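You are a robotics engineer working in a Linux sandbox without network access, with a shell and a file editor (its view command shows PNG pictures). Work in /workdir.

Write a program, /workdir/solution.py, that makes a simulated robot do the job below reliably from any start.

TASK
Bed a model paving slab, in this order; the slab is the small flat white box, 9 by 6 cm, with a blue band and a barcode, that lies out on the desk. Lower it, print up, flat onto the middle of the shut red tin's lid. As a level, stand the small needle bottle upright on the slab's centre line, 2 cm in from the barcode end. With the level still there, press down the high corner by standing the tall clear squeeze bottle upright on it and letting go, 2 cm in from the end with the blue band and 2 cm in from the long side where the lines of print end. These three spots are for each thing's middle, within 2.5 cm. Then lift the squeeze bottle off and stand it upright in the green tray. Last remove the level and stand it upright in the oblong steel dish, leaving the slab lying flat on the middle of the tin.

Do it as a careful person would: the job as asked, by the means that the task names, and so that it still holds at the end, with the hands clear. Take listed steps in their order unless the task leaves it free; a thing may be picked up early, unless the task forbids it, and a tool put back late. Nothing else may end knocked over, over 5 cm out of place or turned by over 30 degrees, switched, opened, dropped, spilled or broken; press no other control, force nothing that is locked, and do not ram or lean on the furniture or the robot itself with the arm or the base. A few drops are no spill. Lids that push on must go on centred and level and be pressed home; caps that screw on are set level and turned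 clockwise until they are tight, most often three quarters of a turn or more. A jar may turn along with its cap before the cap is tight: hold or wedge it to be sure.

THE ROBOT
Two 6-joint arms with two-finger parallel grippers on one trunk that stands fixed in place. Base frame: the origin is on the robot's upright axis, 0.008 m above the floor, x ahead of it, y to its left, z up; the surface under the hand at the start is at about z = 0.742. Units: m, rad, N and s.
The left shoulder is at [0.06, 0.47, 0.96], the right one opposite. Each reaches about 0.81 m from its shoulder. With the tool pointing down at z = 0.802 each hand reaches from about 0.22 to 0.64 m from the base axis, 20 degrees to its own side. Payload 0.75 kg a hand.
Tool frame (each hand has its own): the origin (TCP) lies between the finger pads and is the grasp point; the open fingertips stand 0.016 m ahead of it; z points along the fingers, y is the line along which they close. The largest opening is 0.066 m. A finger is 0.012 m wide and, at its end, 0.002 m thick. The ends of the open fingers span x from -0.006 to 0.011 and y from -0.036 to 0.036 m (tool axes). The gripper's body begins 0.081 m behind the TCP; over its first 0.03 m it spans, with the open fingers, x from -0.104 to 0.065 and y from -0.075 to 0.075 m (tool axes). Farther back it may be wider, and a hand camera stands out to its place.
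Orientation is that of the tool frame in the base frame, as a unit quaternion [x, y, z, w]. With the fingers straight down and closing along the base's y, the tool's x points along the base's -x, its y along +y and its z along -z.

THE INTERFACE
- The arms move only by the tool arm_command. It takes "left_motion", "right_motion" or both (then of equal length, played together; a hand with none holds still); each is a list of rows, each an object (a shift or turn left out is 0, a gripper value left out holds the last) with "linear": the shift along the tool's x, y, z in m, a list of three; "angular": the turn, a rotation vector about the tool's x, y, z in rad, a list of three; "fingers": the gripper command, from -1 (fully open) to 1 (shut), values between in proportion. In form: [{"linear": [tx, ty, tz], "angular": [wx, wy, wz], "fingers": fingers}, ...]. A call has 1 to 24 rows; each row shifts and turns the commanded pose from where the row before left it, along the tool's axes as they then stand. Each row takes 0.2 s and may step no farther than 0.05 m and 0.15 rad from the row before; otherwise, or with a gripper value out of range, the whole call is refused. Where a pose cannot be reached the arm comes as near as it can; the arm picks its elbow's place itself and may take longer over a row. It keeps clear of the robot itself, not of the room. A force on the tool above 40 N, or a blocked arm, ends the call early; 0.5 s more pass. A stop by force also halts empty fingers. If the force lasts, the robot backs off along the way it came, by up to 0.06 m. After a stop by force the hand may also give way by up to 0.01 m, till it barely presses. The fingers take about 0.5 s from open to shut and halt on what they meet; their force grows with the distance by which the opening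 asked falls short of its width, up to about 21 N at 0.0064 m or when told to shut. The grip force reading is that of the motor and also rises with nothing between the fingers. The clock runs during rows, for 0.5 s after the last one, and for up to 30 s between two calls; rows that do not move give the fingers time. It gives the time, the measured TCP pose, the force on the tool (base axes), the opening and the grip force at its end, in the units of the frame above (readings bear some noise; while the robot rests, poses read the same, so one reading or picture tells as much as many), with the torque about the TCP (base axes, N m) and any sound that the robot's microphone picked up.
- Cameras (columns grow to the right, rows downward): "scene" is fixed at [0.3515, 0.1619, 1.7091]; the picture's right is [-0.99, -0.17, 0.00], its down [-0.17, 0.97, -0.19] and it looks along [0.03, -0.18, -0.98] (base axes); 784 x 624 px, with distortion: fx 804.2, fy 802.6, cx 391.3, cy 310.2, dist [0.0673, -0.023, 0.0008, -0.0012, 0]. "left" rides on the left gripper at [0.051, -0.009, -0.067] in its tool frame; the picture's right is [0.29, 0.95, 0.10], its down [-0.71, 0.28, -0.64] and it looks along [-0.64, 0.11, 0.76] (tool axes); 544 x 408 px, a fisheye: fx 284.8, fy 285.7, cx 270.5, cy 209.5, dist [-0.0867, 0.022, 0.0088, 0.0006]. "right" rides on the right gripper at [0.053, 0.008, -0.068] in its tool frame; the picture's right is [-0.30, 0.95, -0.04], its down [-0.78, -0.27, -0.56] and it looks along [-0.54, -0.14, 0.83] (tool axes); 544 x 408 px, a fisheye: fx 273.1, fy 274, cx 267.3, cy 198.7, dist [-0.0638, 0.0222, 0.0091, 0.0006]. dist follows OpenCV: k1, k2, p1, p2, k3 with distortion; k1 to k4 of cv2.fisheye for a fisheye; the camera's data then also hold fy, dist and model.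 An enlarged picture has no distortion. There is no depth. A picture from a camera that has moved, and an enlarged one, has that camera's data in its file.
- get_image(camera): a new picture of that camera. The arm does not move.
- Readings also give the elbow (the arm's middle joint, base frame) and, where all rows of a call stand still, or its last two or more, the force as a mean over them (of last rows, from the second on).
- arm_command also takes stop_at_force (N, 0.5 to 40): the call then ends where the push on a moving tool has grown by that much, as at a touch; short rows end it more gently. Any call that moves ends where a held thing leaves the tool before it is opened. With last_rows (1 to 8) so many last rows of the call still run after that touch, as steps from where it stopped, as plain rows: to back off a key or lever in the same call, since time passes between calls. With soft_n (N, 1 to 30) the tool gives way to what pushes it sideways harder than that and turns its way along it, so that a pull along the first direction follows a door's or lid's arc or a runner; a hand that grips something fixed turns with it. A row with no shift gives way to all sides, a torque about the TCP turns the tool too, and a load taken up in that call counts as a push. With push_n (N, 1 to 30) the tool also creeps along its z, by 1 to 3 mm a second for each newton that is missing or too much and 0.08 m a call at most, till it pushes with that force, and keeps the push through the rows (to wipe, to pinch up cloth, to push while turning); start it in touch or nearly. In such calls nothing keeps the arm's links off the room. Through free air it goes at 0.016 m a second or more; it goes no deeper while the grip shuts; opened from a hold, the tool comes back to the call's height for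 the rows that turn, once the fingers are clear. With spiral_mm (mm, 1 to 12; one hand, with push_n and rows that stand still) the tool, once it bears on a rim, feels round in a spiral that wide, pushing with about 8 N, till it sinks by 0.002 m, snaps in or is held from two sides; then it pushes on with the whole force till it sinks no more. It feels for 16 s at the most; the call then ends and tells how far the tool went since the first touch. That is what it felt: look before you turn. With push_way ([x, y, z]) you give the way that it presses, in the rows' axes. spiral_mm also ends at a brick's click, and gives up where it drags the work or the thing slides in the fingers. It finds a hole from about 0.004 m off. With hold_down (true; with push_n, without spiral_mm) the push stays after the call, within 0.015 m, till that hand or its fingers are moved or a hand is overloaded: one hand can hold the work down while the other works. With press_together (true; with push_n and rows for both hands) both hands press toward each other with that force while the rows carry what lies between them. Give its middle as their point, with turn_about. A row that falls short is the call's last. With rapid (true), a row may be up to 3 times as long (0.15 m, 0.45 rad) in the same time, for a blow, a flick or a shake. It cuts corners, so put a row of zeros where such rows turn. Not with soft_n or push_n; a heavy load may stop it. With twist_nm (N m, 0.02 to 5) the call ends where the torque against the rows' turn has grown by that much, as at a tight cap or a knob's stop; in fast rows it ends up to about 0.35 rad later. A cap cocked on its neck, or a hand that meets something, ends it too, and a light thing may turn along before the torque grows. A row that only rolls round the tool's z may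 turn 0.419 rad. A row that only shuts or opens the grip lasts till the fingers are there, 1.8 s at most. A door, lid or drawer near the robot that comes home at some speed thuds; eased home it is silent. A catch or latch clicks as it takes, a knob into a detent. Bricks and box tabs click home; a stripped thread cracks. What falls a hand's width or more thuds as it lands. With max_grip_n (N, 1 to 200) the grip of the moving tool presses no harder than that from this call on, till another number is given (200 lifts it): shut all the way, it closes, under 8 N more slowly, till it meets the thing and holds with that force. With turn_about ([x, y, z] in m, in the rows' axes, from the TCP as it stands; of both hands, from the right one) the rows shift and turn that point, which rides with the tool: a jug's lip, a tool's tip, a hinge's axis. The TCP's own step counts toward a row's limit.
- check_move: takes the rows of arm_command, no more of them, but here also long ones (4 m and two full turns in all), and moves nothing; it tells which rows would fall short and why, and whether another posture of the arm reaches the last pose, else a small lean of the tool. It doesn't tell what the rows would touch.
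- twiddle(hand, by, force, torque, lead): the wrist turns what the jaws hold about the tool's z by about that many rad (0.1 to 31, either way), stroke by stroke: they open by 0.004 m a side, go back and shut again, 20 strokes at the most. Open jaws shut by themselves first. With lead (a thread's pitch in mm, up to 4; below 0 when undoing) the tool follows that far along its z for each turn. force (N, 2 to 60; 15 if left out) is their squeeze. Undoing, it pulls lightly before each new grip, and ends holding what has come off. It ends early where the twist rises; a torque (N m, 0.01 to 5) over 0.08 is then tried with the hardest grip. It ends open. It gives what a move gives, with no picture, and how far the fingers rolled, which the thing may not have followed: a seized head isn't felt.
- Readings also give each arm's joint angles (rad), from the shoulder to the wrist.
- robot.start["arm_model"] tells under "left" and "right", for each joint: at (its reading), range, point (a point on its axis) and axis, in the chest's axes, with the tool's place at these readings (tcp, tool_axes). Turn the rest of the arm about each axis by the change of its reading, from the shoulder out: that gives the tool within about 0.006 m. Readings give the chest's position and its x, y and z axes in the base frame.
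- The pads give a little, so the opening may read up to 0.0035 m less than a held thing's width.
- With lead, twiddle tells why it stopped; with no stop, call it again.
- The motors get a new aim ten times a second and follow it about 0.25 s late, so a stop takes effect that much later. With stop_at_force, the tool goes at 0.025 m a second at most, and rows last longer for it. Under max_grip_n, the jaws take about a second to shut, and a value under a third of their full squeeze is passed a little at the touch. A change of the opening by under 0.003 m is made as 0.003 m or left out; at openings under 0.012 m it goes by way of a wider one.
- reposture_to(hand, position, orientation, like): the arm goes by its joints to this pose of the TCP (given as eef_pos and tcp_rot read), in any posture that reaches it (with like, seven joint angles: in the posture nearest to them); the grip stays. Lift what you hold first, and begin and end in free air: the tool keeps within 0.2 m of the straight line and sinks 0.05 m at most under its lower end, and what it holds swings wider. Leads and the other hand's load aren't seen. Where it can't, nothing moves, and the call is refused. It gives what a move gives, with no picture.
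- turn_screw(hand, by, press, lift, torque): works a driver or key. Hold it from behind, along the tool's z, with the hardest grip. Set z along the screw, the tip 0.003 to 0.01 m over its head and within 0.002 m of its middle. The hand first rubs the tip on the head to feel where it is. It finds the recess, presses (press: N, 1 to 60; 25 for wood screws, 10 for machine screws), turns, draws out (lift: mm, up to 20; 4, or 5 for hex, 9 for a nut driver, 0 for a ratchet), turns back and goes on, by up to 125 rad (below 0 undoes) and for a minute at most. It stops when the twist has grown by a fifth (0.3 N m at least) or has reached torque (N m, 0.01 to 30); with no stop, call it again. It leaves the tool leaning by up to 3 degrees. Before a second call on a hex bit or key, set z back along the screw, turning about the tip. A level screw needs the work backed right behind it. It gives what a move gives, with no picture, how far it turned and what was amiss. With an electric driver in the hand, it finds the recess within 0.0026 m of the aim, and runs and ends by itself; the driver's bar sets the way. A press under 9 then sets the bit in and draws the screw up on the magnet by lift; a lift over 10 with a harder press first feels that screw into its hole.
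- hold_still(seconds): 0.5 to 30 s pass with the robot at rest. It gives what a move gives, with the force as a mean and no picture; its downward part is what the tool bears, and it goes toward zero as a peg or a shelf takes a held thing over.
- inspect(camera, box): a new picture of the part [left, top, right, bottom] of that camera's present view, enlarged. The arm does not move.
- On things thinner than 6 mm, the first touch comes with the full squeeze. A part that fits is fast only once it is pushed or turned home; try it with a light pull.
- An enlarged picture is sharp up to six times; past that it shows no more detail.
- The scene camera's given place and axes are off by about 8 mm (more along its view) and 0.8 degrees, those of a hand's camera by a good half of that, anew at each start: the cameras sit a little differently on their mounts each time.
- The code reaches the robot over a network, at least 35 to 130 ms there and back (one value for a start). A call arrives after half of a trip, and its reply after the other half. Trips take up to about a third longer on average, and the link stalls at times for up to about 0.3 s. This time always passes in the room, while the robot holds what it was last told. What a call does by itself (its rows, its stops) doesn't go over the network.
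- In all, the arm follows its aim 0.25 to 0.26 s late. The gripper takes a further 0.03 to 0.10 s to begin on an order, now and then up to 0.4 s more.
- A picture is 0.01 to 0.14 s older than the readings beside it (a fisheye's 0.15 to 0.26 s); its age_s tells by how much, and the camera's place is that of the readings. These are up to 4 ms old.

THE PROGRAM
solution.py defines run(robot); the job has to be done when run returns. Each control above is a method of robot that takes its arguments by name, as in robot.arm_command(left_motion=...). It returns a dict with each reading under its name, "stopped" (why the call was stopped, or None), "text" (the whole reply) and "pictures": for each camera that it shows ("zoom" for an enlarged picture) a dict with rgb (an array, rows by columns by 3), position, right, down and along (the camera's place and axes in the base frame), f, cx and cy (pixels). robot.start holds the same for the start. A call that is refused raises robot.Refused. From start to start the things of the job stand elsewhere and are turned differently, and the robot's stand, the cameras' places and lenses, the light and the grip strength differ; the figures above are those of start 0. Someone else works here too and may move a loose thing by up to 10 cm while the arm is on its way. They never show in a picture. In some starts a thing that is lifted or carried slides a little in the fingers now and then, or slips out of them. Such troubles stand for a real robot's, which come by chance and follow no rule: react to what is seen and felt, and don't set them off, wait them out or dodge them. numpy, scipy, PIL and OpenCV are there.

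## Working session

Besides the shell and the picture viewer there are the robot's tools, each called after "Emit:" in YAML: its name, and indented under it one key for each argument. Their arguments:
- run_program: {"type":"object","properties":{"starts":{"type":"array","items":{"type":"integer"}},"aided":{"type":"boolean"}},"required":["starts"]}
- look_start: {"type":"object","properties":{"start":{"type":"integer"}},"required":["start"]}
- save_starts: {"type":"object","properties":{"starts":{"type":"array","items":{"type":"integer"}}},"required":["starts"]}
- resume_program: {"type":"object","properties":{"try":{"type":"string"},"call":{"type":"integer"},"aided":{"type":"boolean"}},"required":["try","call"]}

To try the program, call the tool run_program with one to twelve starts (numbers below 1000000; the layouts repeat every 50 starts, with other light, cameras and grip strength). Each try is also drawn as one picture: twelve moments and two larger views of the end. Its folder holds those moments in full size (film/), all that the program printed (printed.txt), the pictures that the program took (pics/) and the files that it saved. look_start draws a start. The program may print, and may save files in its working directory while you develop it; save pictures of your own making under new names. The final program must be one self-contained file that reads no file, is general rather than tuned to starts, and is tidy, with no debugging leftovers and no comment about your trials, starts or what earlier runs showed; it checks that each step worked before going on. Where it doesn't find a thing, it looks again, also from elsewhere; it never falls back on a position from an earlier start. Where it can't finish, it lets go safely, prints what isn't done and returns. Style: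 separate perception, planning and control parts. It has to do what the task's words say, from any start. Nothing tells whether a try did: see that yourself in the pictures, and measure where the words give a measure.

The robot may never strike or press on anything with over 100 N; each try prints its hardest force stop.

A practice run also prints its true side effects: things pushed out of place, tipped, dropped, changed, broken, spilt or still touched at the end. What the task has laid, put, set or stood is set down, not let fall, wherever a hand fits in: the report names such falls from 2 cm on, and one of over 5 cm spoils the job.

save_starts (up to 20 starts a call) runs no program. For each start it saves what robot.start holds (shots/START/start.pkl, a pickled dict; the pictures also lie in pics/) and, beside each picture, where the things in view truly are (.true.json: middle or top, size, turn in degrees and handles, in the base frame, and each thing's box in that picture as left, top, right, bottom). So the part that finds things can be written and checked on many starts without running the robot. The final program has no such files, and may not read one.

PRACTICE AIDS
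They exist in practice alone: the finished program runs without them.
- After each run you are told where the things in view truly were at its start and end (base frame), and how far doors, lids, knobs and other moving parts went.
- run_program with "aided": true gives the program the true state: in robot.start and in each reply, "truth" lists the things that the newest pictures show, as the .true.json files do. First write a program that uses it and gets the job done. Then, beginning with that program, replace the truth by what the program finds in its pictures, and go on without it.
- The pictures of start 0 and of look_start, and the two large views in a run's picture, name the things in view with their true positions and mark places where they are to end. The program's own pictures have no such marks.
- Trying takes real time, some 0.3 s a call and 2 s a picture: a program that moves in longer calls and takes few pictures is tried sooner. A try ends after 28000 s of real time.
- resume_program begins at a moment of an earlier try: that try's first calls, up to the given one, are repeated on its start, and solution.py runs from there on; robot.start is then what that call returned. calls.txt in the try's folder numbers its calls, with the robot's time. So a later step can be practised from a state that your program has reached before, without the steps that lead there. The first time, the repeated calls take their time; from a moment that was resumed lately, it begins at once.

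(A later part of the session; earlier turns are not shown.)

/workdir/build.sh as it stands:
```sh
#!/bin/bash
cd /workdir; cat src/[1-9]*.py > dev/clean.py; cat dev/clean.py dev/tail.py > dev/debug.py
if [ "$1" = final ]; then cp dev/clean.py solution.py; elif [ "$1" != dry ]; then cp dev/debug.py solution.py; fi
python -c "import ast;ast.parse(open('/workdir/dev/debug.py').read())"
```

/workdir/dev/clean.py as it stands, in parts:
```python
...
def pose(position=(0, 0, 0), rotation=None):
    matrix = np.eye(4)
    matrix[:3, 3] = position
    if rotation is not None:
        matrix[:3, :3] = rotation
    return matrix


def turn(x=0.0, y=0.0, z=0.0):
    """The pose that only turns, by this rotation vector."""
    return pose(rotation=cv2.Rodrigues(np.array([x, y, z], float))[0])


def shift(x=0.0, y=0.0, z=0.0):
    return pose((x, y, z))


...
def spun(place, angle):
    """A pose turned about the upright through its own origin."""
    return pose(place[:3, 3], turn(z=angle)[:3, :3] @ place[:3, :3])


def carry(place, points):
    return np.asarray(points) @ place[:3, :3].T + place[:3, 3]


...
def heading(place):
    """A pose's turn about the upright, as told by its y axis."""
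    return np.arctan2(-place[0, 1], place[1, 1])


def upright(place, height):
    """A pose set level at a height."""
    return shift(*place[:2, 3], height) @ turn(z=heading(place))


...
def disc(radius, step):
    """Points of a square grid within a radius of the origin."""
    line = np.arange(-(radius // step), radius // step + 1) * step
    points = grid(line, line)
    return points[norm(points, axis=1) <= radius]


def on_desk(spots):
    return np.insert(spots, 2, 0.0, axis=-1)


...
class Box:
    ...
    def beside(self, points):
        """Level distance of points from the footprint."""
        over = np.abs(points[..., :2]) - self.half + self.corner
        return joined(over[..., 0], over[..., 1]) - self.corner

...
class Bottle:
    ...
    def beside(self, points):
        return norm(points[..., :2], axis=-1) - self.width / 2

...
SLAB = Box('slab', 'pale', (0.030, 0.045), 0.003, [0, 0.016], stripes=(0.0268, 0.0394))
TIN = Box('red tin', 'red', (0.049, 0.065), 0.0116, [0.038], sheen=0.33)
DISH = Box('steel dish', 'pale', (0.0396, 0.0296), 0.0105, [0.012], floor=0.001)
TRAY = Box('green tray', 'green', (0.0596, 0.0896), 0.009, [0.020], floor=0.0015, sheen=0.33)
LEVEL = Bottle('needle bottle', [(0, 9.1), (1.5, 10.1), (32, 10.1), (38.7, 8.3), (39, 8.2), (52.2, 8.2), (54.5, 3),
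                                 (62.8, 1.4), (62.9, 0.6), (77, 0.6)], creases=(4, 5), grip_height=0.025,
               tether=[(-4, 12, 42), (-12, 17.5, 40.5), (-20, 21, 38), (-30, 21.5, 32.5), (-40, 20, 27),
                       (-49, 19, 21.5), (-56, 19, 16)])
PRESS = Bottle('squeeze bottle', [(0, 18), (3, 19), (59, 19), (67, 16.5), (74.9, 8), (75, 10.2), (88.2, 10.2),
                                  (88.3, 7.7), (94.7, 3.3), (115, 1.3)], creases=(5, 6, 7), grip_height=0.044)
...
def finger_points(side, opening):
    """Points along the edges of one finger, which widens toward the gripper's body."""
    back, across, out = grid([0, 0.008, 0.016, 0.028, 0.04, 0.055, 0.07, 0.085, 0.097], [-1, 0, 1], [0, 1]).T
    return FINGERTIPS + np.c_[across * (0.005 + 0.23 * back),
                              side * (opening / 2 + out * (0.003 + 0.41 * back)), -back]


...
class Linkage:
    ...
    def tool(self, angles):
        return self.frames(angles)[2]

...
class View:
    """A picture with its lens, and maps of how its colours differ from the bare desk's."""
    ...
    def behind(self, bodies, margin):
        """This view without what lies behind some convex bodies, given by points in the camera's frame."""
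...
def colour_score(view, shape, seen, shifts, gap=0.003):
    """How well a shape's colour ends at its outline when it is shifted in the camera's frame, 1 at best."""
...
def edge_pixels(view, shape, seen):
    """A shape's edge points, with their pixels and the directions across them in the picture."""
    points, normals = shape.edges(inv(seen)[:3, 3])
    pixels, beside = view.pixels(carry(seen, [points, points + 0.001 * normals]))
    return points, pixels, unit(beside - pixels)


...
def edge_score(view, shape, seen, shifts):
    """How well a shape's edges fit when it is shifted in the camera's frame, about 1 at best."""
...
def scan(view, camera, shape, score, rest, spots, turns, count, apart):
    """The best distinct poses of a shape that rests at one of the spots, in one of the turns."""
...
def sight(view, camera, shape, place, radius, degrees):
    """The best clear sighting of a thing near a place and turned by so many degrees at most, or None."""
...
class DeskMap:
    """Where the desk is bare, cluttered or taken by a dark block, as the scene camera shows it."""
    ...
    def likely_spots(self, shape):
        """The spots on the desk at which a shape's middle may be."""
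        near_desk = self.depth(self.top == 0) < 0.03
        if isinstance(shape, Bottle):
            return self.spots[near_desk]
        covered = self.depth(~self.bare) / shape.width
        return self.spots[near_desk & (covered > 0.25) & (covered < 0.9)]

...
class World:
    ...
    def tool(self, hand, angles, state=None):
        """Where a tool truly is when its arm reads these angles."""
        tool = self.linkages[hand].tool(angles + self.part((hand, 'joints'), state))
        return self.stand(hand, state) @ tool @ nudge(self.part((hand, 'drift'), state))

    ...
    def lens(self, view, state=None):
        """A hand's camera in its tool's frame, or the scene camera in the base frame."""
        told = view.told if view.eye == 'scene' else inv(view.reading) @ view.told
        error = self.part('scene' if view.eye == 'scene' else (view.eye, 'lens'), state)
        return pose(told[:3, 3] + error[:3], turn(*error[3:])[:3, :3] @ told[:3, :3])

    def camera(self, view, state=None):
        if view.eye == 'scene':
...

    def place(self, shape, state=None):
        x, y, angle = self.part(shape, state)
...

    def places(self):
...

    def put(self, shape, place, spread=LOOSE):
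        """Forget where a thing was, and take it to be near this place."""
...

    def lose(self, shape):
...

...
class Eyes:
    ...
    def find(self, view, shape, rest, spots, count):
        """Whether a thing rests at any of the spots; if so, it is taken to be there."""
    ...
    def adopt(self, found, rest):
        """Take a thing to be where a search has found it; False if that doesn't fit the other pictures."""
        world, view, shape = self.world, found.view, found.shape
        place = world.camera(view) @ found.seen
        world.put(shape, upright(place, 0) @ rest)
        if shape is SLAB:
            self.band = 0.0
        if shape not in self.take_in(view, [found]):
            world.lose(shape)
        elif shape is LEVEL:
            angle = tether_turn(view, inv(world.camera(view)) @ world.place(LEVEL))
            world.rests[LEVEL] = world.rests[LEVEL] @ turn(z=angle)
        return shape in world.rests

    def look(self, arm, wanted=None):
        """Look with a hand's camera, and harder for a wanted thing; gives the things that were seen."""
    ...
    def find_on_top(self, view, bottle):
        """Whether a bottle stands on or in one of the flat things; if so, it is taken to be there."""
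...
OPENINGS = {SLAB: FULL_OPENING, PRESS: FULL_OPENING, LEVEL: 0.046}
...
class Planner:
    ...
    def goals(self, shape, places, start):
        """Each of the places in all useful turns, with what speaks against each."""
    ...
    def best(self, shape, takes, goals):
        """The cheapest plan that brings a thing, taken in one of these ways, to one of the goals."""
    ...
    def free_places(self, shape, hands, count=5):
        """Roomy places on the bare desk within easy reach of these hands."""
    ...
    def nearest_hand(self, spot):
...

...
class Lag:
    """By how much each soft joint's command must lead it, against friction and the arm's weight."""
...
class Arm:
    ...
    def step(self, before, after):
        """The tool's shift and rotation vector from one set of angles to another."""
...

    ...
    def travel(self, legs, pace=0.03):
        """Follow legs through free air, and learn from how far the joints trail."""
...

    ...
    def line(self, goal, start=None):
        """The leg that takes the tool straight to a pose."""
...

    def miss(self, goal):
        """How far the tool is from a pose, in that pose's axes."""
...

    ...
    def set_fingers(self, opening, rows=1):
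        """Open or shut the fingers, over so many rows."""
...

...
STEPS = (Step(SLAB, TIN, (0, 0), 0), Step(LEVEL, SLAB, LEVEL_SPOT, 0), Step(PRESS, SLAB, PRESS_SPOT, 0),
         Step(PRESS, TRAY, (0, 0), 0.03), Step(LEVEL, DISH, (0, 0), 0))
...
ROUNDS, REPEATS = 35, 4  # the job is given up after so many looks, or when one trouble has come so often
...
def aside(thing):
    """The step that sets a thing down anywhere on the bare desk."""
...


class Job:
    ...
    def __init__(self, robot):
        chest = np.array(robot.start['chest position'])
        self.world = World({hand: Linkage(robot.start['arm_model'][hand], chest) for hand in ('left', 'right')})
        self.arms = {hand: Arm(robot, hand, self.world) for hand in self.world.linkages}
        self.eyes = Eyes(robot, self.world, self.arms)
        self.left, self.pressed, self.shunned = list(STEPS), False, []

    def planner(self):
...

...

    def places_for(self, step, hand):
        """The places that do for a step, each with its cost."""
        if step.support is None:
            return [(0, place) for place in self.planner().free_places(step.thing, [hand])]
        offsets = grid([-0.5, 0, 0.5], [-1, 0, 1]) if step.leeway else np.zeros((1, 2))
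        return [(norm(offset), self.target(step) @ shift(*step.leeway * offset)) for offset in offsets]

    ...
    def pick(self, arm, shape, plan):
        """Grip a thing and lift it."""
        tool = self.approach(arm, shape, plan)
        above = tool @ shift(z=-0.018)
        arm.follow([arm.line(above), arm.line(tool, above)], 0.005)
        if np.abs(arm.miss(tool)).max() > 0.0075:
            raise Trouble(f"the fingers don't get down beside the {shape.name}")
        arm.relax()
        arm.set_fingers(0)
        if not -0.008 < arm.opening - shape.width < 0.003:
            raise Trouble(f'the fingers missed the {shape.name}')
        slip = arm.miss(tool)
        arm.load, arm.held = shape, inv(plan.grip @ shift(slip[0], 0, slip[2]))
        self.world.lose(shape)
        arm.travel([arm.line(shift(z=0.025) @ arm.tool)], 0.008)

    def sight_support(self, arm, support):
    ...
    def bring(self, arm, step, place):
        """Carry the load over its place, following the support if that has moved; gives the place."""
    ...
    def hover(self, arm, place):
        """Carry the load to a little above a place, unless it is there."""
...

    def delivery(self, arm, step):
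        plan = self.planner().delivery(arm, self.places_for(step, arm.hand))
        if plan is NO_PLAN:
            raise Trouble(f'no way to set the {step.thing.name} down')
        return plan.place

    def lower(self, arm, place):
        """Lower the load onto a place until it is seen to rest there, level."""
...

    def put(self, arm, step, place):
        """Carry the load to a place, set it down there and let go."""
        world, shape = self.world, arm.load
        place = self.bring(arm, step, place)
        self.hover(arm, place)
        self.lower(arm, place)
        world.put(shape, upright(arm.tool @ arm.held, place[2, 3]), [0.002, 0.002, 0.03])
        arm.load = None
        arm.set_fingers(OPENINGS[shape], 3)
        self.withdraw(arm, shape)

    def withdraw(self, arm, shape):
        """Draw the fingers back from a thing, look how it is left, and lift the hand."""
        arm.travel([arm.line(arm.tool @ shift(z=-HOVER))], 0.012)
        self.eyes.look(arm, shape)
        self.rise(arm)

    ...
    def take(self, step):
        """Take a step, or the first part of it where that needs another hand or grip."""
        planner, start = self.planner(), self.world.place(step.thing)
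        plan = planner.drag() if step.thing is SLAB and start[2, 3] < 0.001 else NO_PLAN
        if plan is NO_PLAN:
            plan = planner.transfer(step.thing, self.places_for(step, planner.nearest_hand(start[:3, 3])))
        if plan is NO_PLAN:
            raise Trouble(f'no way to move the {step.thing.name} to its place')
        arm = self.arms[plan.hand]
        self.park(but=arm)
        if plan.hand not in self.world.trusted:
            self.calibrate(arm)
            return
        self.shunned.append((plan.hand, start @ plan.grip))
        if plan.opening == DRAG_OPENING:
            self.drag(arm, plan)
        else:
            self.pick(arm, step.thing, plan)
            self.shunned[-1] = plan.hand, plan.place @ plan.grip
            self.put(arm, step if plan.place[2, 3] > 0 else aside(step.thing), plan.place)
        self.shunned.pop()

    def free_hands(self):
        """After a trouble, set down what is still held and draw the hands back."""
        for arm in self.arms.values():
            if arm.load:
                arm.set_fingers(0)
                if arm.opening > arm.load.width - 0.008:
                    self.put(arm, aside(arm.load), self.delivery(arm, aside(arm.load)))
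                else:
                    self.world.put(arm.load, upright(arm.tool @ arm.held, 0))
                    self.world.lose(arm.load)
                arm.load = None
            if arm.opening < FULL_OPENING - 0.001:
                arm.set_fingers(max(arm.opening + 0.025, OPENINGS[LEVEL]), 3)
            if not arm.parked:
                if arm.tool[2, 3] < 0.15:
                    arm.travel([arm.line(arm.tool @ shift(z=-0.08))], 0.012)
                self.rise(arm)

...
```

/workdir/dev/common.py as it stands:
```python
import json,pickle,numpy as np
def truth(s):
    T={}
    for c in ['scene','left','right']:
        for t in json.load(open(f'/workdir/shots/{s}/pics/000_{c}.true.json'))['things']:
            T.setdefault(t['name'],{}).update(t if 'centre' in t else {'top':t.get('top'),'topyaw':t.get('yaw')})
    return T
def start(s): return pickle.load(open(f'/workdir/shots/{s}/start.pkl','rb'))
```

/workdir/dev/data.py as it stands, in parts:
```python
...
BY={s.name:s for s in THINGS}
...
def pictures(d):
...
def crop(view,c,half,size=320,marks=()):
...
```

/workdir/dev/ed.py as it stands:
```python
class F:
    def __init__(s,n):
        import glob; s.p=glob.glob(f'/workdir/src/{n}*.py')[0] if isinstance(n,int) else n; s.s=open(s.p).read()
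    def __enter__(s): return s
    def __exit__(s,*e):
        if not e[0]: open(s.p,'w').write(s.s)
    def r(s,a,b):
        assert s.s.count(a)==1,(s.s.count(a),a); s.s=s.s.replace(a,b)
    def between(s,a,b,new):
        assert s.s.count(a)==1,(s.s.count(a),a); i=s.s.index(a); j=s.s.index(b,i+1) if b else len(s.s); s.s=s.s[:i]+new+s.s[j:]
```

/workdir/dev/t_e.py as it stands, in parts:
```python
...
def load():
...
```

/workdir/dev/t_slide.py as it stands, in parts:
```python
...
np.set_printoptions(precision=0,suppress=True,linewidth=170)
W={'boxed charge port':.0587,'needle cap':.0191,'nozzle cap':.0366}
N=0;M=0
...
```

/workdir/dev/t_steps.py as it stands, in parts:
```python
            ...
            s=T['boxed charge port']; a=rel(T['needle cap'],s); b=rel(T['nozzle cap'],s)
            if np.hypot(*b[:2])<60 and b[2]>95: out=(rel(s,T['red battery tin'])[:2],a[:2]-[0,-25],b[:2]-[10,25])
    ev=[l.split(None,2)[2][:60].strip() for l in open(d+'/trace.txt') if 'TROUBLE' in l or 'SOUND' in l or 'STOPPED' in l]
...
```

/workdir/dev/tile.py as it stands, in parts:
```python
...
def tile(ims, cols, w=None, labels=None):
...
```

```bash
cd /workdir && OMP_NUM_THREADS=1 python - <<'E'
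import pickle,numpy as np
for d,cs in (('020_start150',[123,124,125,152,153,154,155]),('020_start154',[120,121,122]),('020_start157',[197,198,199]),('020_start160',[122,123,124]),('019_start29',[128,129,130]),('013_start11',[95,96,97]),('020_start155',[29,30,31]),('016_start29',[29,30,31,33,35])):
    L=pickle.load(open(f'runs/{d}/log.pkl','rb'))
    for i in cs:
        n,k,r=L[i]
        if n!='arm_command': continue
        h='left' if 'left_motion' in k else 'right'
        T={t['name']:t for t in r.get('truth') or [] if 'centre' in t}
        t=T.get('boxed charge port' if i<50 else 'nozzle cap',{})
        print(d,i,r['clock'],r[h+'_gripper_width'],r[h+'_grip_force'],r[h+'_eef_pos'][2],t.get('centre'),t.get('yaw'))
E
```

```text
020_start150 123 241.8 0.0364 11.0 0.8479 [0.348, 0.092, 0.891] -21.0
020_start150 124 244.4 0.0364 10.4 0.8729 [0.348, 0.092, 0.916] -21.0
020_start150 125 247.7 0.0 18.4 0.9541 [0.347, 0.092, 0.891] -10.0
020_start150 152 287.1 0.0367 10.4 0.8509 [0.347, 0.092, 0.891] -10.0
020_start150 153 290.2 0.0326 10.4 0.8796 [0.346, 0.09, 0.892] -13.0
020_start150 154 294.5 0.0309 11.1 0.9566 [0.531, 0.154, 0.966] -24.0
020_start150 155 298.5 0.0296 10.1 0.8386 [0.624, 0.239, 0.845] -33.0
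020_start154 120 234.2 0.0359 11.0 0.854 [0.343, 0.038, 0.899] -45.0
020_start154 121 236.8 0.036 11.0 0.8791 [0.342, 0.038, 0.903] -46.0
020_start154 122 241.0 0.0358 11.0 0.9641 [0.541, 0.1, 0.986] -25.0
020_start157 197 400.3 0.036 10.1 0.8501 [0.42, 0.091, 0.897] -83.0
020_start157 198 402.9 0.036 10.4 0.8735 [0.418, 0.09, 0.9] -83.0
020_start157 199 407.1 0.036 9.6 0.9552 [0.544, 0.173, 0.981] -73.0
020_start160 122 242.1 0.0367 10.8 0.8459 [0.338, 0.09, 0.894] 42.0
020_start160 123 244.7 0.0367 11.3 0.87 [0.337, 0.089, 0.918] 42.0
020_start160 124 247.3 0.0068 0.1 0.9431 [0.336, 0.088, 0.894] 36.0
019_start29 128 261.8 0.036 9.9 0.7988 [0.362, 0.203, 0.846] 136.0
019_start29 129 264.4 0.036 9.7 0.8252 [0.364, 0.203, 0.85] 132.0
019_start29 130 269.2 0.036 9.6 0.8884 [0.473, 0.139, 0.913] 147.0
013_start11 95 192.0 0.036 9.6 0.8025 [0.294, 0.191, 0.845] -120.0
013_start11 96 194.6 0.036 11.0 0.8303 [0.295, 0.189, 0.853] -122.0
013_start11 97 199.2 0.036 10.3 0.8944 [0.335, 0.045, 0.917] -121.0
020_start155 29 56.6 0.0585 9.2 0.7596 [0.413, -0.074, 0.753] 87.0
020_start155 30 59.2 0.0585 9.4 0.7815 [0.411, -0.074, 0.768] 87.0
020_start155 31 62.6 0.0585 9.2 0.796 [0.36, 0.003, 0.783] 87.0
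016_start29 29 55.9 0.0585 9.6 0.7742 [0.421, 0.033, 0.759] 98.0
016_start29 30 58.5 0.0585 9.8 0.8001 [0.422, 0.031, 0.785] 98.0
016_start29 31 62.5 0.0585 9.6 0.8455 [0.494, 0.135, 0.831] 98.0
016_start29 33 68.3 0.0585 9.7 0.8703 [0.492, 0.225, 0.849] 98.0
016_start29 35 72.1 0.0323 0.1 0.8729 [0.497, 0.18, 0.797] 99.0
```

```bash
cd /workdir && dev/tr 20 161 35 70 'go [lr]' | cut -c1-110 | head -30; cat dev/replay.py; ls runs/020_start161/pics | head -12; OMP_NUM_THREADS=1 python - <<'E'
import pickle,cv2,numpy as np,sys
sys.path.insert(0,'dev')
L=pickle.load(open('runs/020_start161/log.pkl','rb'))
ims=[]
for i in range(3,21):
    n,k,r=L[i]
    p=list(r['pictures'].values())[0]; print(i,n,k.get('box'),end='; ')
    if i==3: big=p['rgb'][...,::-1]
    elif 8<=i<=13: ims.append(cv2.resize(p['rgb'][...,::-1],(312,312),interpolation=cv2.INTER_AREA))
cv2.imwrite('view/a.png',np.hstack([big,np.vstack([np.hstack(ims[:3]),np.hstack(ims[3:])])]))
E
```

```text
35 survey missing ['squeeze bottle'] desk 0.7482 red[7,-7] sla[7,-6] ste[7,-7] nee[8,-6]
35 CALIBRATE red[7,-7] sla[7,-6] ste[7,-7] nee[8,-6]
38 see left red 1.00/1.00 S=-4
38 see left ste 1.00/1.00 S=3
40 see left tip 0.92/1.00 tip 1.00/1.00 S=7
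40 see left red 0.99/1.00 S=1
40 see left ste 0.98/0.61 S=1
42 see left tip 1.00/1.00 tip 1.00/1.00 S=4
42 see left red 0.88/0.43 sla 0.81/0.55 S=19
47 CALIBRATE red[-11,4] gre[-13,6] sla[-10,6] ste[-10,3] nee[-8,6]
50 see right tip 0.96/1.00 tip 1.00/1.00 S=5
50 see right ste 1.00/1.00 S=0
50 see right red 0.97/1.00 S=1
52 see right tip 1.00/1.00 tip 0.84/1.00 S=3
52 see right ste 1.00/1.00 S=1
52 see right red 0.95/0.82 S=4
54 see right red 0.99/0.91 gre 0.95/1.00 sla 0.84/1.00 ste 1.00/0.51 S=3
65 see left red 0.96/0.67 gre 0.98/0.59 sla 0.97/0.28 S=7
66 see left squ 0.79/1.00 S=5
66 ADOPT squeeze bottle [286.5,197.2,0.0] yaw -1
66 TAKE red[-7,6] gre[-10,9] sla[-4,8] ste[-4,5] nee[-2,7] squ[-8,5]
66 PLAN slab right cost 2.8 ('lean 10',[0.0,-1.4,20.2],'from',[438.1,-179.4,0.0],'to',[349.9,40.8,38.0])
67 PICK red[-7,6] gre[-10,9] sla[-4,8] ste[-4,5] nee[-2,7] squ[-8,5]
70 see right sla 0.81/1.00 ste 0.91/0.29 S=1
import sys,pickle; sys.path.insert(0,'/workdir/dev')
import debug; from debug import *
np.set_printoptions(precision=3,suppress=True,linewidth=200)
class End(BaseException): pass
class Replay:
    Refused=ValueError
    def __init__(s,run,start,stop=10**9):
        s.L=pickle.load(open(f'/workdir/runs/{int(run):03d}_start{start}/log.pkl','rb')); s.start=s.L[0][2]; s.i=0; s.stop=stop
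    def next(s,name):
        j=s.i+1
        while j<len(s.L) and s.L[j][0]!=name and s.L[j][0]=='inspect': j+=1
        if j>=len(s.L) or j>s.stop or s.L[j][0]!=name: raise End(j,name)
        s.i=j; return s.L[j][2]
    def get_image(s,**k): return s.next('get_image')
    def arm_command(s,**k): return s.next('arm_command')
    def inspect(s,camera,box):
        j=s.i+1; c=[]
        while j<len(s.L) and s.L[j][0]=='inspect': c.append(j); j+=1
        if not c: raise End(s.i,'inspect')
        return s.L[min(c,key=lambda j:norm(np.subtract(s.L[j][1]['box'],box)))][2]
def replay(run,start,stop=10**9):
    r=Replay(run,start,stop); j=Job(debug._Spy(r))
    try: j.work()
    except End as e: print('end',e)
    return j
if __name__=='__main__':
    j=replay(*sys.argv[1:3],int(sys.argv[3])); print('\n'.join(l[:150] for l in debug._TXT[-int(sys.argv[4]):]))
000_left.json
000_left.png
000_right.json
000_right.png
000_scene.json
000_scene.png
004_scene.json
004_scene.png
005_zoom.json
005_zoom.png
006_zoom.json
006_zoom.png
3 get_image None; 4 inspect [370, 283, 511, 424]; 5 inspect [441, 413, 612, 585]; 6 inspect [240, 330, 346, 436]; 7 inspect [255, 265, 350, 360]; 8 inspect [349, 430, 470, 551]; 9 inspect [553, 444, 670, 561]; 10 inspect [176, 383, 295, 502]; 11 inspect [672, 512, 784, 624]; 12 inspect [0, 327, 112, 439]; 13 inspect [204, 296, 378, 470]; 14 inspect [218, 232, 388, 402]; 15 inspect [440, 414, 612, 586]; 16 inspect [355, 264, 532, 441]; 17 inspect [540, 472, 654, 586]; 18 inspect [574, 448, 686, 561]; 19 inspect [539, 487, 652, 600]; 20 inspect [678, 256, 784, 362]; 
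```

View /workdir/view/a.png

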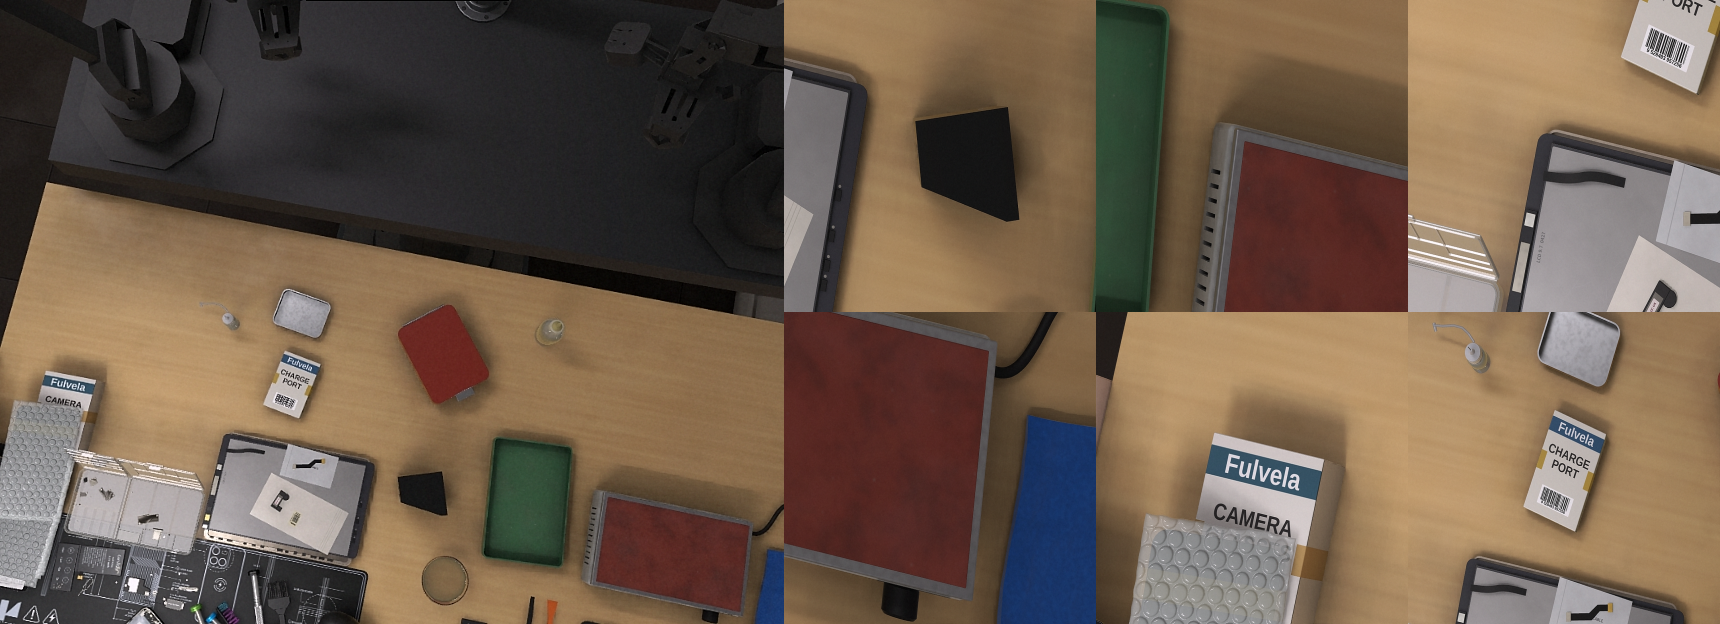

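```bash
cd /workdir && cat > dev/firsts.py <<'E'
import pickle,sys,glob,os
out=pickle.load(open('dev/firsts.pkl','rb')) if os.path.exists('dev/firsts.pkl') else {}
for d in sorted(glob.glob('runs/0[1-9]*_start*')):
    s=d.split('start')[1]
    if s in out or int(d[5:8])<12: continue
    try: L=pickle.load(open(d+'/log.pkl','rb'))
    except Exception: continue
    for n,k,r in L:
        if n=='get_image' and k['camera']=='scene' and 'dev' in k and r.get('truth'):
            out[s]=(r['pictures']['scene'],k['dev'],r['truth']); break
    del L
pickle.dump(out,open('dev/firsts.pkl','wb')); print(len(out))
E
OMP_NUM_THREADS=1 python dev/firsts.py; cat > dev/t_rank.py <<'E'
import pickle,sys; sys.path.insert(0,'dev')
from clean import *
F=pickle.load(open('dev/firsts.pkl','rb'))
def mk(c,w):
    def f(view,shape,seen,shifts):
        shape.contrast=c
        s=colour_score(view,shape,seen,shifts)
        return s if not w else (s+w*edge_score(view,shape,seen,shifts))
    return f
V=[(.22,0),(.1,0),(.22,1),(.1,1)]
M={}
for s,(P,dev,T) in list(F.items())[int(sys.argv[1])::2]:
    v=View(P,'scene'); cam=dev['camera']; D=DeskMap(v,cam); T={t['name']:t for t in T if 'centre' in t}
    off=dev['places']['red tin'][:2,3]-T['red battery tin']['centre'][:2]
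    for sh,nm in((PRESS,'squeeze bottle'),(LEVEL,'needle cap')):
        if sh.name in dev['places']: true=dev['places'][sh.name][:2,3]
        else: true=T[nm]['centre'][:2]+off
        sp=D.likely_spots(sh); sp=sp[np.minimum(norm(sp-[.06,.47],axis=1),norm(sp-[.06,-.47],axis=1))<.85]
        for o in (TIN,TRAY,SLAB,DISH): sp=sp[o.beside(carry(inv(dev['places'][o.name]),on_desk(sp)))>sh.width/3]
        row=[]
        for c,w in V:
            f=mk(c,w); C=scan(v,cam,sh,f,np.eye(4),sp,(0,),30,.02)
            sc=[f(v,sh,inv(cam)@p,[(0,0,0)])[0] for p in C]; ok=[norm(p[:2,3]-true)<.018 for p in C]
            row.append((ok.index(True),sc[ok.index(True)]-[x for x,o in zip(sc,ok) if not o][:5][-1]) if any(ok) else (99,-1))
        M[s,sh.name]=row
        if max(r[0] for r in row)>1: print(s,sh.name,['%d %.2f'%r for r in row])
for n in (PRESS.name,LEVEL.name):
    A=np.array([v for k,v in M.items() if k[1]==n]); print(n,'meanrank',A[:,:,0].mean(0).round(2),'minmargin',A[:,:,1].min(0).round(2),'mean',A[:,:,1].mean(0).round(2))
E
(OMP_NUM_THREADS=1 python dev/t_rank.py 0 > /tmp/r0 2>&1 &  OMP_NUM_THREADS=1 python dev/t_rank.py 1 > /tmp/r1 2>&1; wait); cat /tmp/r0 /tmp/r1
```

```text
47
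161 squeeze bottle ['8 -0.05', '9 -0.12', '0 0.50', '0 0.38']
squeeze bottle meanrank [0.33 0.38 0.   0.  ] minmargin [-0.05 -0.12  0.5   0.38] mean [0.43 0.39 1.18 1.17]
needle bottle meanrank [0. 0. 0. 0.] minmargin [0.21 0.1  0.76 0.58] mean [0.33 0.21 0.95 0.89]
Traceback (most recent call last):
  File "/workdir/dev/t_rank.py", line 14, in <module>
    off=dev['places']['red tin'][:2,3]-T['red battery tin']['centre'][:2]
        ~~~~~~~~~~~~~^^^^^^^^^^^
KeyError: 'red tin'
```

```bash
cd /workdir && PYTHONPATH=dev python - <<'E'
from ed import F
with F(1) as f:
    f.r('''def stands(place):''','''def settled(place, like):
    """A pose that rests like another one, but has the spot and the turn of this one."""
    change = place[:3, :3] @ like[:3, :3].T
    return spun(pose([*place[:2, 3], like[2, 3]], like[:3, :3]), heading(change))


def stands(place):''')
with F(2) as f:
    f.r('''def scan(view, camera''','''def search_score(view, shape, seen, shifts):
    """The colour score; for a clear bottle, whose colour is faint, its edges count too."""
    score = colour_score(view, shape, seen, shifts)
    return score + edge_score(view, shape, seen, shifts) if isinstance(shape, Bottle) else score


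def scan(view, camera''')
with F(3) as f:
    f.r('''        """The places at which a thing's colour and size fit best."""
        return scan(view, self.world.camera(view), shape, colour_score,''','''        """The places at which a thing's looks and size fit best."""
        return scan(view, self.world.camera(view), shape, search_score,''')
    f.r('''            found = sight(view, across @ self.world.lens(view), arm.load, across @ arm.held, 0.022, 24)
''','''            lower = inv(arm.tool) @ shift(z=-arm.load.height / 8) @ arm.tool @ arm.held
            found = sight(view, across @ self.world.lens(view), arm.load, across @ lower, 0.024, 24)
''')
    f.between('''        if self.find(view, shape, np.eye(4), spots, 5):''','''    def find_on_top''','''        if self.find(view, shape, np.eye(4), spots, 5):
            return True
        if isinstance(shape, Box):
            return False
        beds = [(0, spots)] + [(box.floor, places[box][:2, 3] + disc(norm(box.half), DeskMap.STEP))
                               for box in (TRAY, TIN) if box in places]
        return self.find_on_top(view, shape) or any(self.find(view, shape, shift(z=height) @ shape.lying, bed, 3)
                                                    for height, bed in beds)

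''')
with F(4) as f:
    f.r('''                goal = pose(place[:3, 3]) @ turn(z=heading(start) + angle)
''','''                goal = spun(place, heading(start) - heading(place) + angle)
''')
    f.r('''    def free_places(self, shape, hands, count=5):
        """Roomy places on the bare desk within easy reach of these hands."""''','''    def free_places(self, shape, start, hands, count=5):
        """Roomy places on the bare desk within easy reach of these hands, each with its cost."""''')
    f.r('''        return [pose(spot) for spot in chosen]
''','''        rests = [(4, np.eye(4))]
        if not stands(start):  # a lying bottle may have to be turned on the desk before it can be stood up
            rests.append((8, shape.lying @ turn(z=np.arctan2(start[2, 1], -start[2, 0]))))
        return [(cost, pose(spot) @ rest) for cost, rest in rests for spot in chosen]
''')
    f.r('''            for stop in self.free_places(shape, [self.nearest_hand(end[:3, 3]) for end in (start, places[0][1])]):
                first = self.best(shape, takes, self.goals(shape, [(4, stop)], start))''','''            hands = [self.nearest_hand(end[:3, 3]) for end in (start, places[0][1])]
            for stop in self.free_places(shape, start, hands):
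                first = self.best(shape, takes, self.goals(shape, [stop], start))''')
    f.r('''            points, margin = np.r_[points, carry(arm.held, arm.load.hull)], 0.022
''','''            slid = inv(start) @ shift(z=-arm.load.height / 4) @ start @ arm.held
            points, margin = np.r_[points, carry(arm.held, arm.load.hull), carry(slid, arm.load.hull)], 0.02
''')
with F(5) as f:
    f.r('''    AT_START = np.array([0, -0.016, 0, 0, 0, 0])''','''    AT_REST = np.array([0, -0.016, 0, 0, 0, 0])  # of an arm that was told to stay where it is''')
    f.r('''self.angles + Lag.AT_START''','''self.angles + Lag.AT_REST''')
    f.r('''                self.command = self.angles
''','''                self.command = self.angles + Lag.AT_REST
''')
E
grep -n "upright(" src/*.py
```

```text
src/1_shapes.py:63:def upright(place, height):
src/3_eyes.py:96:        world.put(shape, upright(place, 0) @ rest)
src/6_job.py:199:        world.put(shape, upright(arm.tool @ arm.held, place[2, 3]), [0.002, 0.002, 0.03])
src/6_job.py:245:                    self.world.put(arm.load, upright(arm.tool @ arm.held, 0))
```

```bash
cd /workdir && PYTHONPATH=dev python - <<'E'
from ed import F
with F(1) as f:
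    f.between('def upright(place, height):','def settled(','')
with F(3) as f:
    f.r('''        place = world.camera(view) @ found.seen
        world.put(shape, upright(place, 0) @ rest)
''','''        world.put(shape, settled(world.camera(view) @ found.seen, rest))
''')
with F(6) as f:
    f.r('''        self.left, self.pressed, self.shunned = list(STEPS), False, []
''','''        self.left, self.pressed, self.shunned, self.regrips = list(STEPS), False, [], 0
''')
    f.r('''    def places_for(self, step, hand):
        """The places that do for a step, each with its cost."""
        if step.support is None:
            return [(0, place) for place in self.planner().free_places(step.thing, [hand])]''','''    def places_for(self, step, start, hand):
        """The places that do for a step, each with its cost."""
        if step.support is None:
            return self.planner().free_places(step.thing, start, [hand])''')
    f.r('''        """Grip a thing and lift it."""''','''        """Grip a thing and lift it; gives how far it has slid in the fingers."""''')
    f.r('''        slip = arm.miss(tool)
        arm.load, arm.held = shape, inv(plan.grip @ shift(slip[0], 0, slip[2]))
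        self.world.lose(shape)
        arm.travel([arm.line(shift(z=0.025) @ arm.tool)], 0.008)
''','''        gripped = inv(plan.grip @ pose(arm.miss(tool) * [1, 0, 1]))
        arm.load, arm.held = shape, gripped
        self.world.lose(shape)
        arm.travel([arm.line(shift(z=0.03) @ arm.tool)], 0.008)
        self.eyes.look(arm)
        return norm((arm.held - gripped)[:3, 3])
''')
    f.r('''self.places_for(step, arm.hand))''','''self.places_for(step, arm.tool @ arm.held, arm.hand))''')
    f.between('''    def put(self, arm, step, place):''','''    def withdraw''','''    def put(self, arm, step, place):
        """Carry the load to a place and set it down there."""
        place = self.bring(arm, step, place)
        self.hover(arm, place)
        self.set_down(arm, place)

    def set_down(self, arm, place):
        """Lower the load onto a place below it and let go."""
        self.lower(arm, place)
        shape, arm.load = arm.load, None
        self.world.put(shape, settled(arm.tool @ arm.held, place), [0.002, 0.002, 0.03])
        arm.set_fingers(OPENINGS[shape], 3)
        self.withdraw(arm, shape)

''')
    f.r('''self.places_for(step, planner.nearest_hand(start[:3, 3])))''','''self.places_for(step, start, planner.nearest_hand(start[:3, 3])))''')
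    f.r('''        else:
            self.pick(arm, step.thing, plan)
            self.shunned[-1] = plan.hand, plan.place @ plan.grip
            self.put(arm, step if plan.place[2, 3] > 0 else aside(step.thing), plan.place)
''','''        elif self.pick(arm, step.thing, plan) > 0.012 and self.regrips < REPEATS:
            print(f'Trouble: the {step.thing.name} slid in the fingers.')
            self.regrips += 1
            self.set_down(arm, start)
        else:
            self.shunned[-1] = plan.hand, plan.place @ plan.grip
            self.put(arm, step if stands(plan.place) and plan.place[2, 3] > 0 else aside(step.thing), plan.place)
''')
    f.r('''                if arm.opening > arm.load.width - 0.008:
                    self.put(''','''                if arm.opening > 0.7 * arm.load.width:
                    self.eyes.look(arm)
                    self.put(''')
    f.r('''upright(arm.tool @ arm.held, 0))''','''settled(arm.tool @ arm.held, pose()))''')
E
./build.sh dry; grep -n -B3 -A2 "held (\[1.4, -0.4, -11.8" runs/012_start37/trace.txt | cut -c1-130; cat dev/t_held.py | head -40
```

```text
242-160  319.6 PUT red[-6, 1] gre[-6, 1] ste[-6, 2] sla[-4, 0] squ[-6, 0]
243-161  323.9       TRUE needle cap [0.425, -0.181, 0.853] yaw 118.0 tilt 1
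244-161  323.9     go r err [-1.5, 0.5, -0.4] q [3, -2, 5, -2, -3, -3] z 66.2
245:162  323.9   held ([1.4, -0.4, -11.8], [-0.0, 0.2, -1.4])
246-162  323.9    see right red 0.94/0.24 sla 0.92/0.25 S=15
247-163  328.0       TRUE needle cap [0.425, -0.18, 0.816] yaw 117.0 tilt 1
from t_box import *
ims=[];L=[]
for s in sys.argv[2:]:
    fix=None; k=0
    for p in pictures(f'runs/{sys.argv[1]}_start{s}'):
        if p['zoom'] or p['eye']=='scene': continue
        v=View(p['P'],p['eye']); tc=inv(p['lens'])
        if not p['load'] and p['opening']>0.065 and k<2:
            r=sight_fingertips(v,tc); k+=1
            print(p['tag'],'tips',[(round(float(e.strength),2),((e.seen-tc)@[*e.points.mean(0),1]*1e3)[:3].round(1).tolist()) for e in r])
        if not p['load']: continue
        sh=BY[p['load']]; v=v.behind([carry(tc,finger_points(s,p['opening'])) for s in (1,-1)],3)
        seen=tc@p['held']; S=disc(0.012,0.0006)@np.eye(3)[:2]; b=S[edge_score(v,sh,seen,S).argmax()]
        e=lock_on(v,sh,shift(*b)@seen,(0.003,0.003,0.003,0.05,0.05,0.05))
        d=inv(seen)@e.seen; print(p['tag'],sh.name[:3],'%.2f/%.2f'%(e.support,e.visible),(p['lens']@e.seen-p['held'])[:3,3]*1e3,np.degrees(p['held'][:3,:3]@rotation_vector(d)))
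        ims.append(crop(v,v.size/2,220,375,[(edge_pixels(v,sh,e.seen)[1],(255,0,255)),(e.pixels,(0,255,0))])); L.append(p['tag']+p['eye'])
cv2.imwrite('view/a.png',tile(ims[:15],5,None,L))
```

```bash
cd /workdir && cat dev/t_box.py | head -24; grep -n "def pictures" -A16 dev/data.py dev/common.py | cut -c1-200 | head -30
```

```text
from data import *
def mkview(p):
    v=View(p['P'],p['eye'])
    if p['eye']!='scene':
        tc=inv(p['lens']); v=v.behind([carry(tc,finger_points(s,p['opening'])) for s in (1,-1)],5)
        if p['load']: v=v.behind([carry(tc@p['held'],BY[p['load']].body)],8)
    return v
def clear(v,p,sh):
    top=lambda s:carry(p['places'][s],s.body)[:,2].max()
    return v.behind([carry(inv(p['camera'])@pl,o.body) for o,pl in p['places'].items() if top(o)>top(sh)],2)
if __name__=='__main__':
  want=sys.argv[3:]; ims=[];L=[]; C=eval(sys.argv[2])
  for s in sorted({w.split(':')[0] for w in want}):
    for p in pictures(f'runs/{sys.argv[1]}_start{s}'):
        if p['tag'] not in want: continue
        v=mkview(p); marks=[]; cam=p['camera']; o=''
        for sh,pl in p['places'].items():
            t=time.time(); r=sight(clear(v,p,sh),cam,sh,shift(*-pl[:2,3])@pl,pl[:2,3]+disc(0.015,0.001 if isinstance(sh,Bottle) else 0.003),(0,),1)
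            for e in r[:1]: marks+=[(edge_pixels(v,sh,e.seen)[1],(255,0,255)),(e.pixels,(0,255,0))]; o+=' %s %.2f/%.2f'%(sh.name[:3],e.support,e.visible)
        print(p['tag'],o,'%.2f'%(time.time()-t))
        m=carry(inv(cam)@p['places'][C],[0,0,C.height]); ims.append(crop(v,v.pixels(m),1.3*max(C.half)*v.focal[0]/norm(m),470,marks)); L.append(p['tag']+p['eye'])
  cv2.imwrite('view/a.png',tile(ims,4,None,L))
dev/data.py:6:def pictures(d):
dev/data.py-7-    LOG=pickle.load(open(d+'/log.pkl','rb')); T={}
dev/data.py-8-    for i,(n,k,r) in enumerate(LOG):
dev/data.py-9-        T={**T,**{t['name']:t for t in r.get('truth') or [] if 'centre' in t}}
dev/data.py-10-        if 'dev' in k:
dev/data.py-11-            P=list(r['pictures'].values())[0]
dev/data.py-12-            yield dict(k['dev'],i=i,zoom=n=='inspect',eye=k['camera'],P=P,T=T,tag='%s:%d'%(d.split('start')[1],i),places={BY[a]:b for a,b in k['dev']['places'].items()})
dev/data.py-13-def crop(view,c,half,size=320,marks=()):
dev/data.py-14-    k=size/(2*half); M=np.array([[k,0,size/2-k*c[0]],[0,k,size/2-k*c[1]]])
dev/data.py-15-    im=cv2.warpAffine(np.uint8(view.maps['rgb'][:,:,::-1]),M,(size,size),flags=cv2.INTER_CUBIC)
dev/data.py-16-    for pts,col in marks:
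dev/data.py-17-        for p in pts: cv2.circle(im,tuple(np.int32(np.clip((M@[*p,1])*8,-1e5,1e5))),8,col,-1,cv2.LINE_AA,3)
dev/data.py-18-    return im
```

```bash
cd /workdir && cat > dev/t_held.py <<'E'
from data import *
import glob
CAP={SLAB:('boxed charge port',.008),LEVEL:('needle cap',.0587),PRESS:('nozzle cap',.0953)}
rng=np.random.default_rng(1); out=[]
D=sorted(sum([glob.glob(f'runs/{int(a):03d}_*') for a in sys.argv[2:]],[]))
for d in D[int(sys.argv[1])::2]:
    for p in pictures(d):
        if p['zoom'] or p['eye']=='scene' or not p['load']: continue
        sh=BY[p['load']]; nm,h=CAP[sh]; T=p['T']
        z=T[nm]['centre'][2]-h-(T['red battery tin']['centre'][2]-.018)
        out.append(dict(P=p['P'],eye=p['eye'],lens=p['lens'],held=p['held'],camera=p['camera'],load=p['load'],opening=p['opening'],z=z,tag=d[5:8]+':'+p['tag']))
pickle.dump(out,open(f'/tmp/held{sys.argv[1]}.pkl','wb')); print(len(out))
E
cat > dev/t_held2.py <<'E'
from data import *
rng=np.random.default_rng(1); R={}
for p in pickle.load(open(f'/tmp/held{sys.argv[1]}.pkl','rb')):
    sh=BY[p['load']]
    if sh.name[:3] not in sys.argv[2]: continue
    v=View(p['P'],p['eye']); tool=p['camera']@inv(p['lens']); across=turn(x=np.pi/2)
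    true=inv(tool)@shift(z=p['z']-(tool@p['held'])[2,3])@tool@p['held']
    sl=rng.choice([0,sh.height/4]); lower=inv(tool)@shift(z=sl-sh.height/8)@tool@true
    if len(sys.argv)>3: v=v.behind([carry(inv(p['lens']),finger_points(s,p['opening']+float(sys.argv[3]))) for s in (1,-1)],0)
    e=sight(v,across@p['lens'],sh,across@lower,0.024,24)
    dz=1000*((p['camera']@e.seen)[2,3]-p['z']) if e else np.nan
    R.setdefault(sh.name,[]).append((dz,e.support if e else np.nan))
    if not abs(dz)<4: print(p['tag'],sh.name[:3],'slide %.0f dz %.1f'%(sl*1e3,dz),e and '%.2f'%e.support,'lean %.0f'%np.degrees(np.arcsin(p['held'][0,2])))
for k,a in R.items(): a=np.array(a); print(k,len(a),'dz sd %.1f'%np.nanstd(a[:,0]),'support',np.nanpercentile(a[:,1],[0,5,50]).round(2))
E
for k in 0 1; do (OMP_NUM_THREADS=1 python dev/t_held.py $k 12 13 19 20 && OMP_NUM_THREADS=1 python dev/t_held2.py $k neesquslab) > /tmp/r$k 2>&1 & done; wait; cat /tmp/r0 /tmp/r1
```

```text
187
013:11:62 nee slide 19 dz nan None lean 20
013:11:66 nee slide 0 dz nan None lean 20
slab 48 dz sd 0.9 support [0.84 0.88 0.96]
needle bottle 71 dz sd 0.8 support [0.59 0.63 0.73]
squeeze bottle 68 dz sd 0.6 support [0.6  0.67 0.76]
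203
019:34:75 nee slide 19 dz nan None lean -31
020:155:159 squ slide 29 dz nan None lean -20
020:155:163 squ slide 29 dz nan None lean -21
slab 46 dz sd 0.6 support [0.84 0.93 0.97]
needle bottle 84 dz sd 1.0 support [0.62 0.65 0.75]
squeeze bottle 73 dz sd 0.6 support [0.64 0.69 0.78]
```

```bash
cd /workdir && for k in 0 1; do (OMP_NUM_THREADS=1 python dev/t_held2.py $k neesquslab 0.0) > /tmp/r$k 2>&1 & done; wait; cat /tmp/r0 /tmp/r1; cd dev; OMP_NUM_THREADS=1 python - <<'E'
from data import *
ims=[];L=[]
for k in (0,1):
  for p in pickle.load(open(f'/tmp/held{k}.pkl','rb')):
    if p['tag'] in ('013:11:62','019:34:75','020:155:159','020:150:162'):
        v=View(p['P'],p['eye']); sh=BY[p['load']]; px=edge_pixels(v,sh,inv(p['lens'])@p['held'])[1]
        ims.append(crop(v,v.size/2+[0,40],170,400,[(px,(255,0,255))])); L.append(p['tag'])
cv2.imwrite('/workdir/view/a.png',tile(ims,4,None,L))
E
```

```text
013:11:62 nee slide 19 dz nan None lean 20
013:11:66 nee slide 0 dz nan None lean 20
013:11:154 nee slide 19 dz nan None lean 20
013:11:158 nee slide 0 dz nan None lean 20
013:14:96 nee slide 0 dz -33.8 0.63 lean 0
013:14:100 nee slide 0 dz -33.0 0.71 lean -0
019:35:61 nee slide 0 dz -15.6 0.62 lean 30
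019:38:161 nee slide 0 dz -6.0 0.88 lean -20
019:38:165 nee slide 19 dz nan None lean -20
020:156:66 nee slide 0 dz nan None lean -30
slab 48 dz sd 0.9 support [0.82 0.89 0.98]
needle bottle 71 dz sd 6.2 support [0.6  0.61 0.74]
squeeze bottle 68 dz sd 0.7 support [0.6  0.66 0.77]
013:12:101 nee slide 0 dz nan None lean 0
013:21:80 nee slide 19 dz nan None lean -38
019:32:160 nee slide 19 dz nan None lean -39
019:34:34 sla slide 0 dz -18.7 0.92 lean -29
019:34:75 nee slide 19 dz nan None lean -31
019:36:99 nee slide 0 dz nan None lean 1
019:36:103 nee slide 0 dz nan None lean 1
019:36:187 nee slide 19 dz nan None lean -37
020:151:103 nee slide 0 dz nan None lean -10
020:151:107 nee slide 0 dz nan None lean -10
020:153:97 nee slide 19 dz nan None lean 2
020:155:159 squ slide 29 dz nan None lean -20
020:155:163 squ slide 29 dz nan None lean -21
020:157:145 nee slide 0 dz nan None lean -38
slab 46 dz sd 2.8 support [0.82 0.92 0.98]
needle bottle 84 dz sd 1.2 support [0.58 0.63 0.79]
squeeze bottle 73 dz sd 0.6 support [0.64 0.66 0.77]
```

View /workdir/view/a.png

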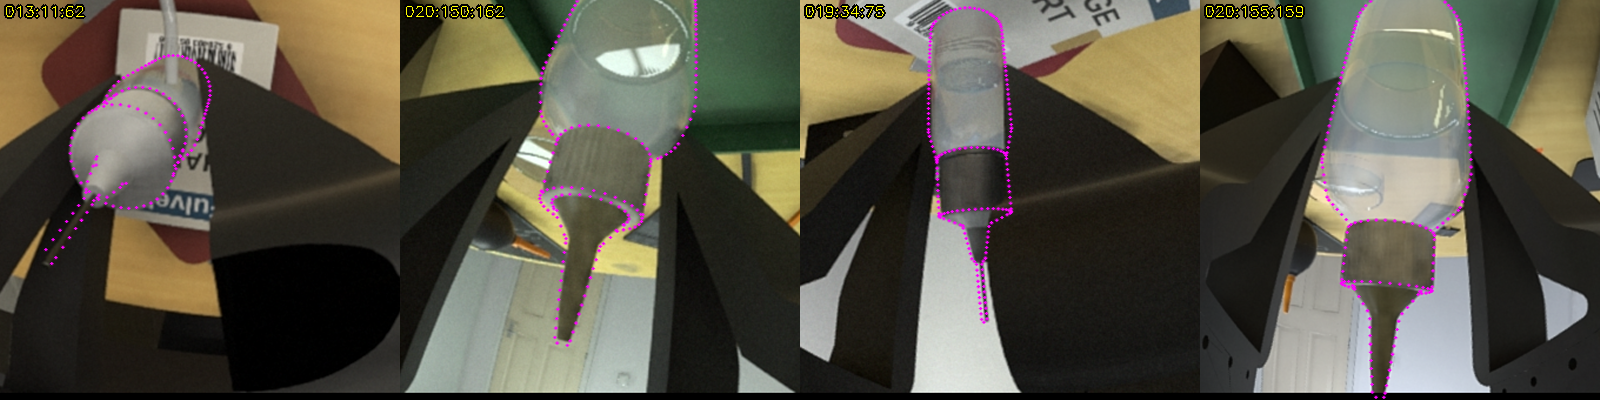

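```bash
cd /workdir && ./build.sh && sed -n 166,172p runs/020_start150/calls.txt
```

```text
166 319.8 s inspect
167 322.5 s arm_command
168 325.9 s arm_command
169 329.3 s arm_command
170 329.4 s get_image
171 329.7 s inspect
172 330.0 s inspect
```

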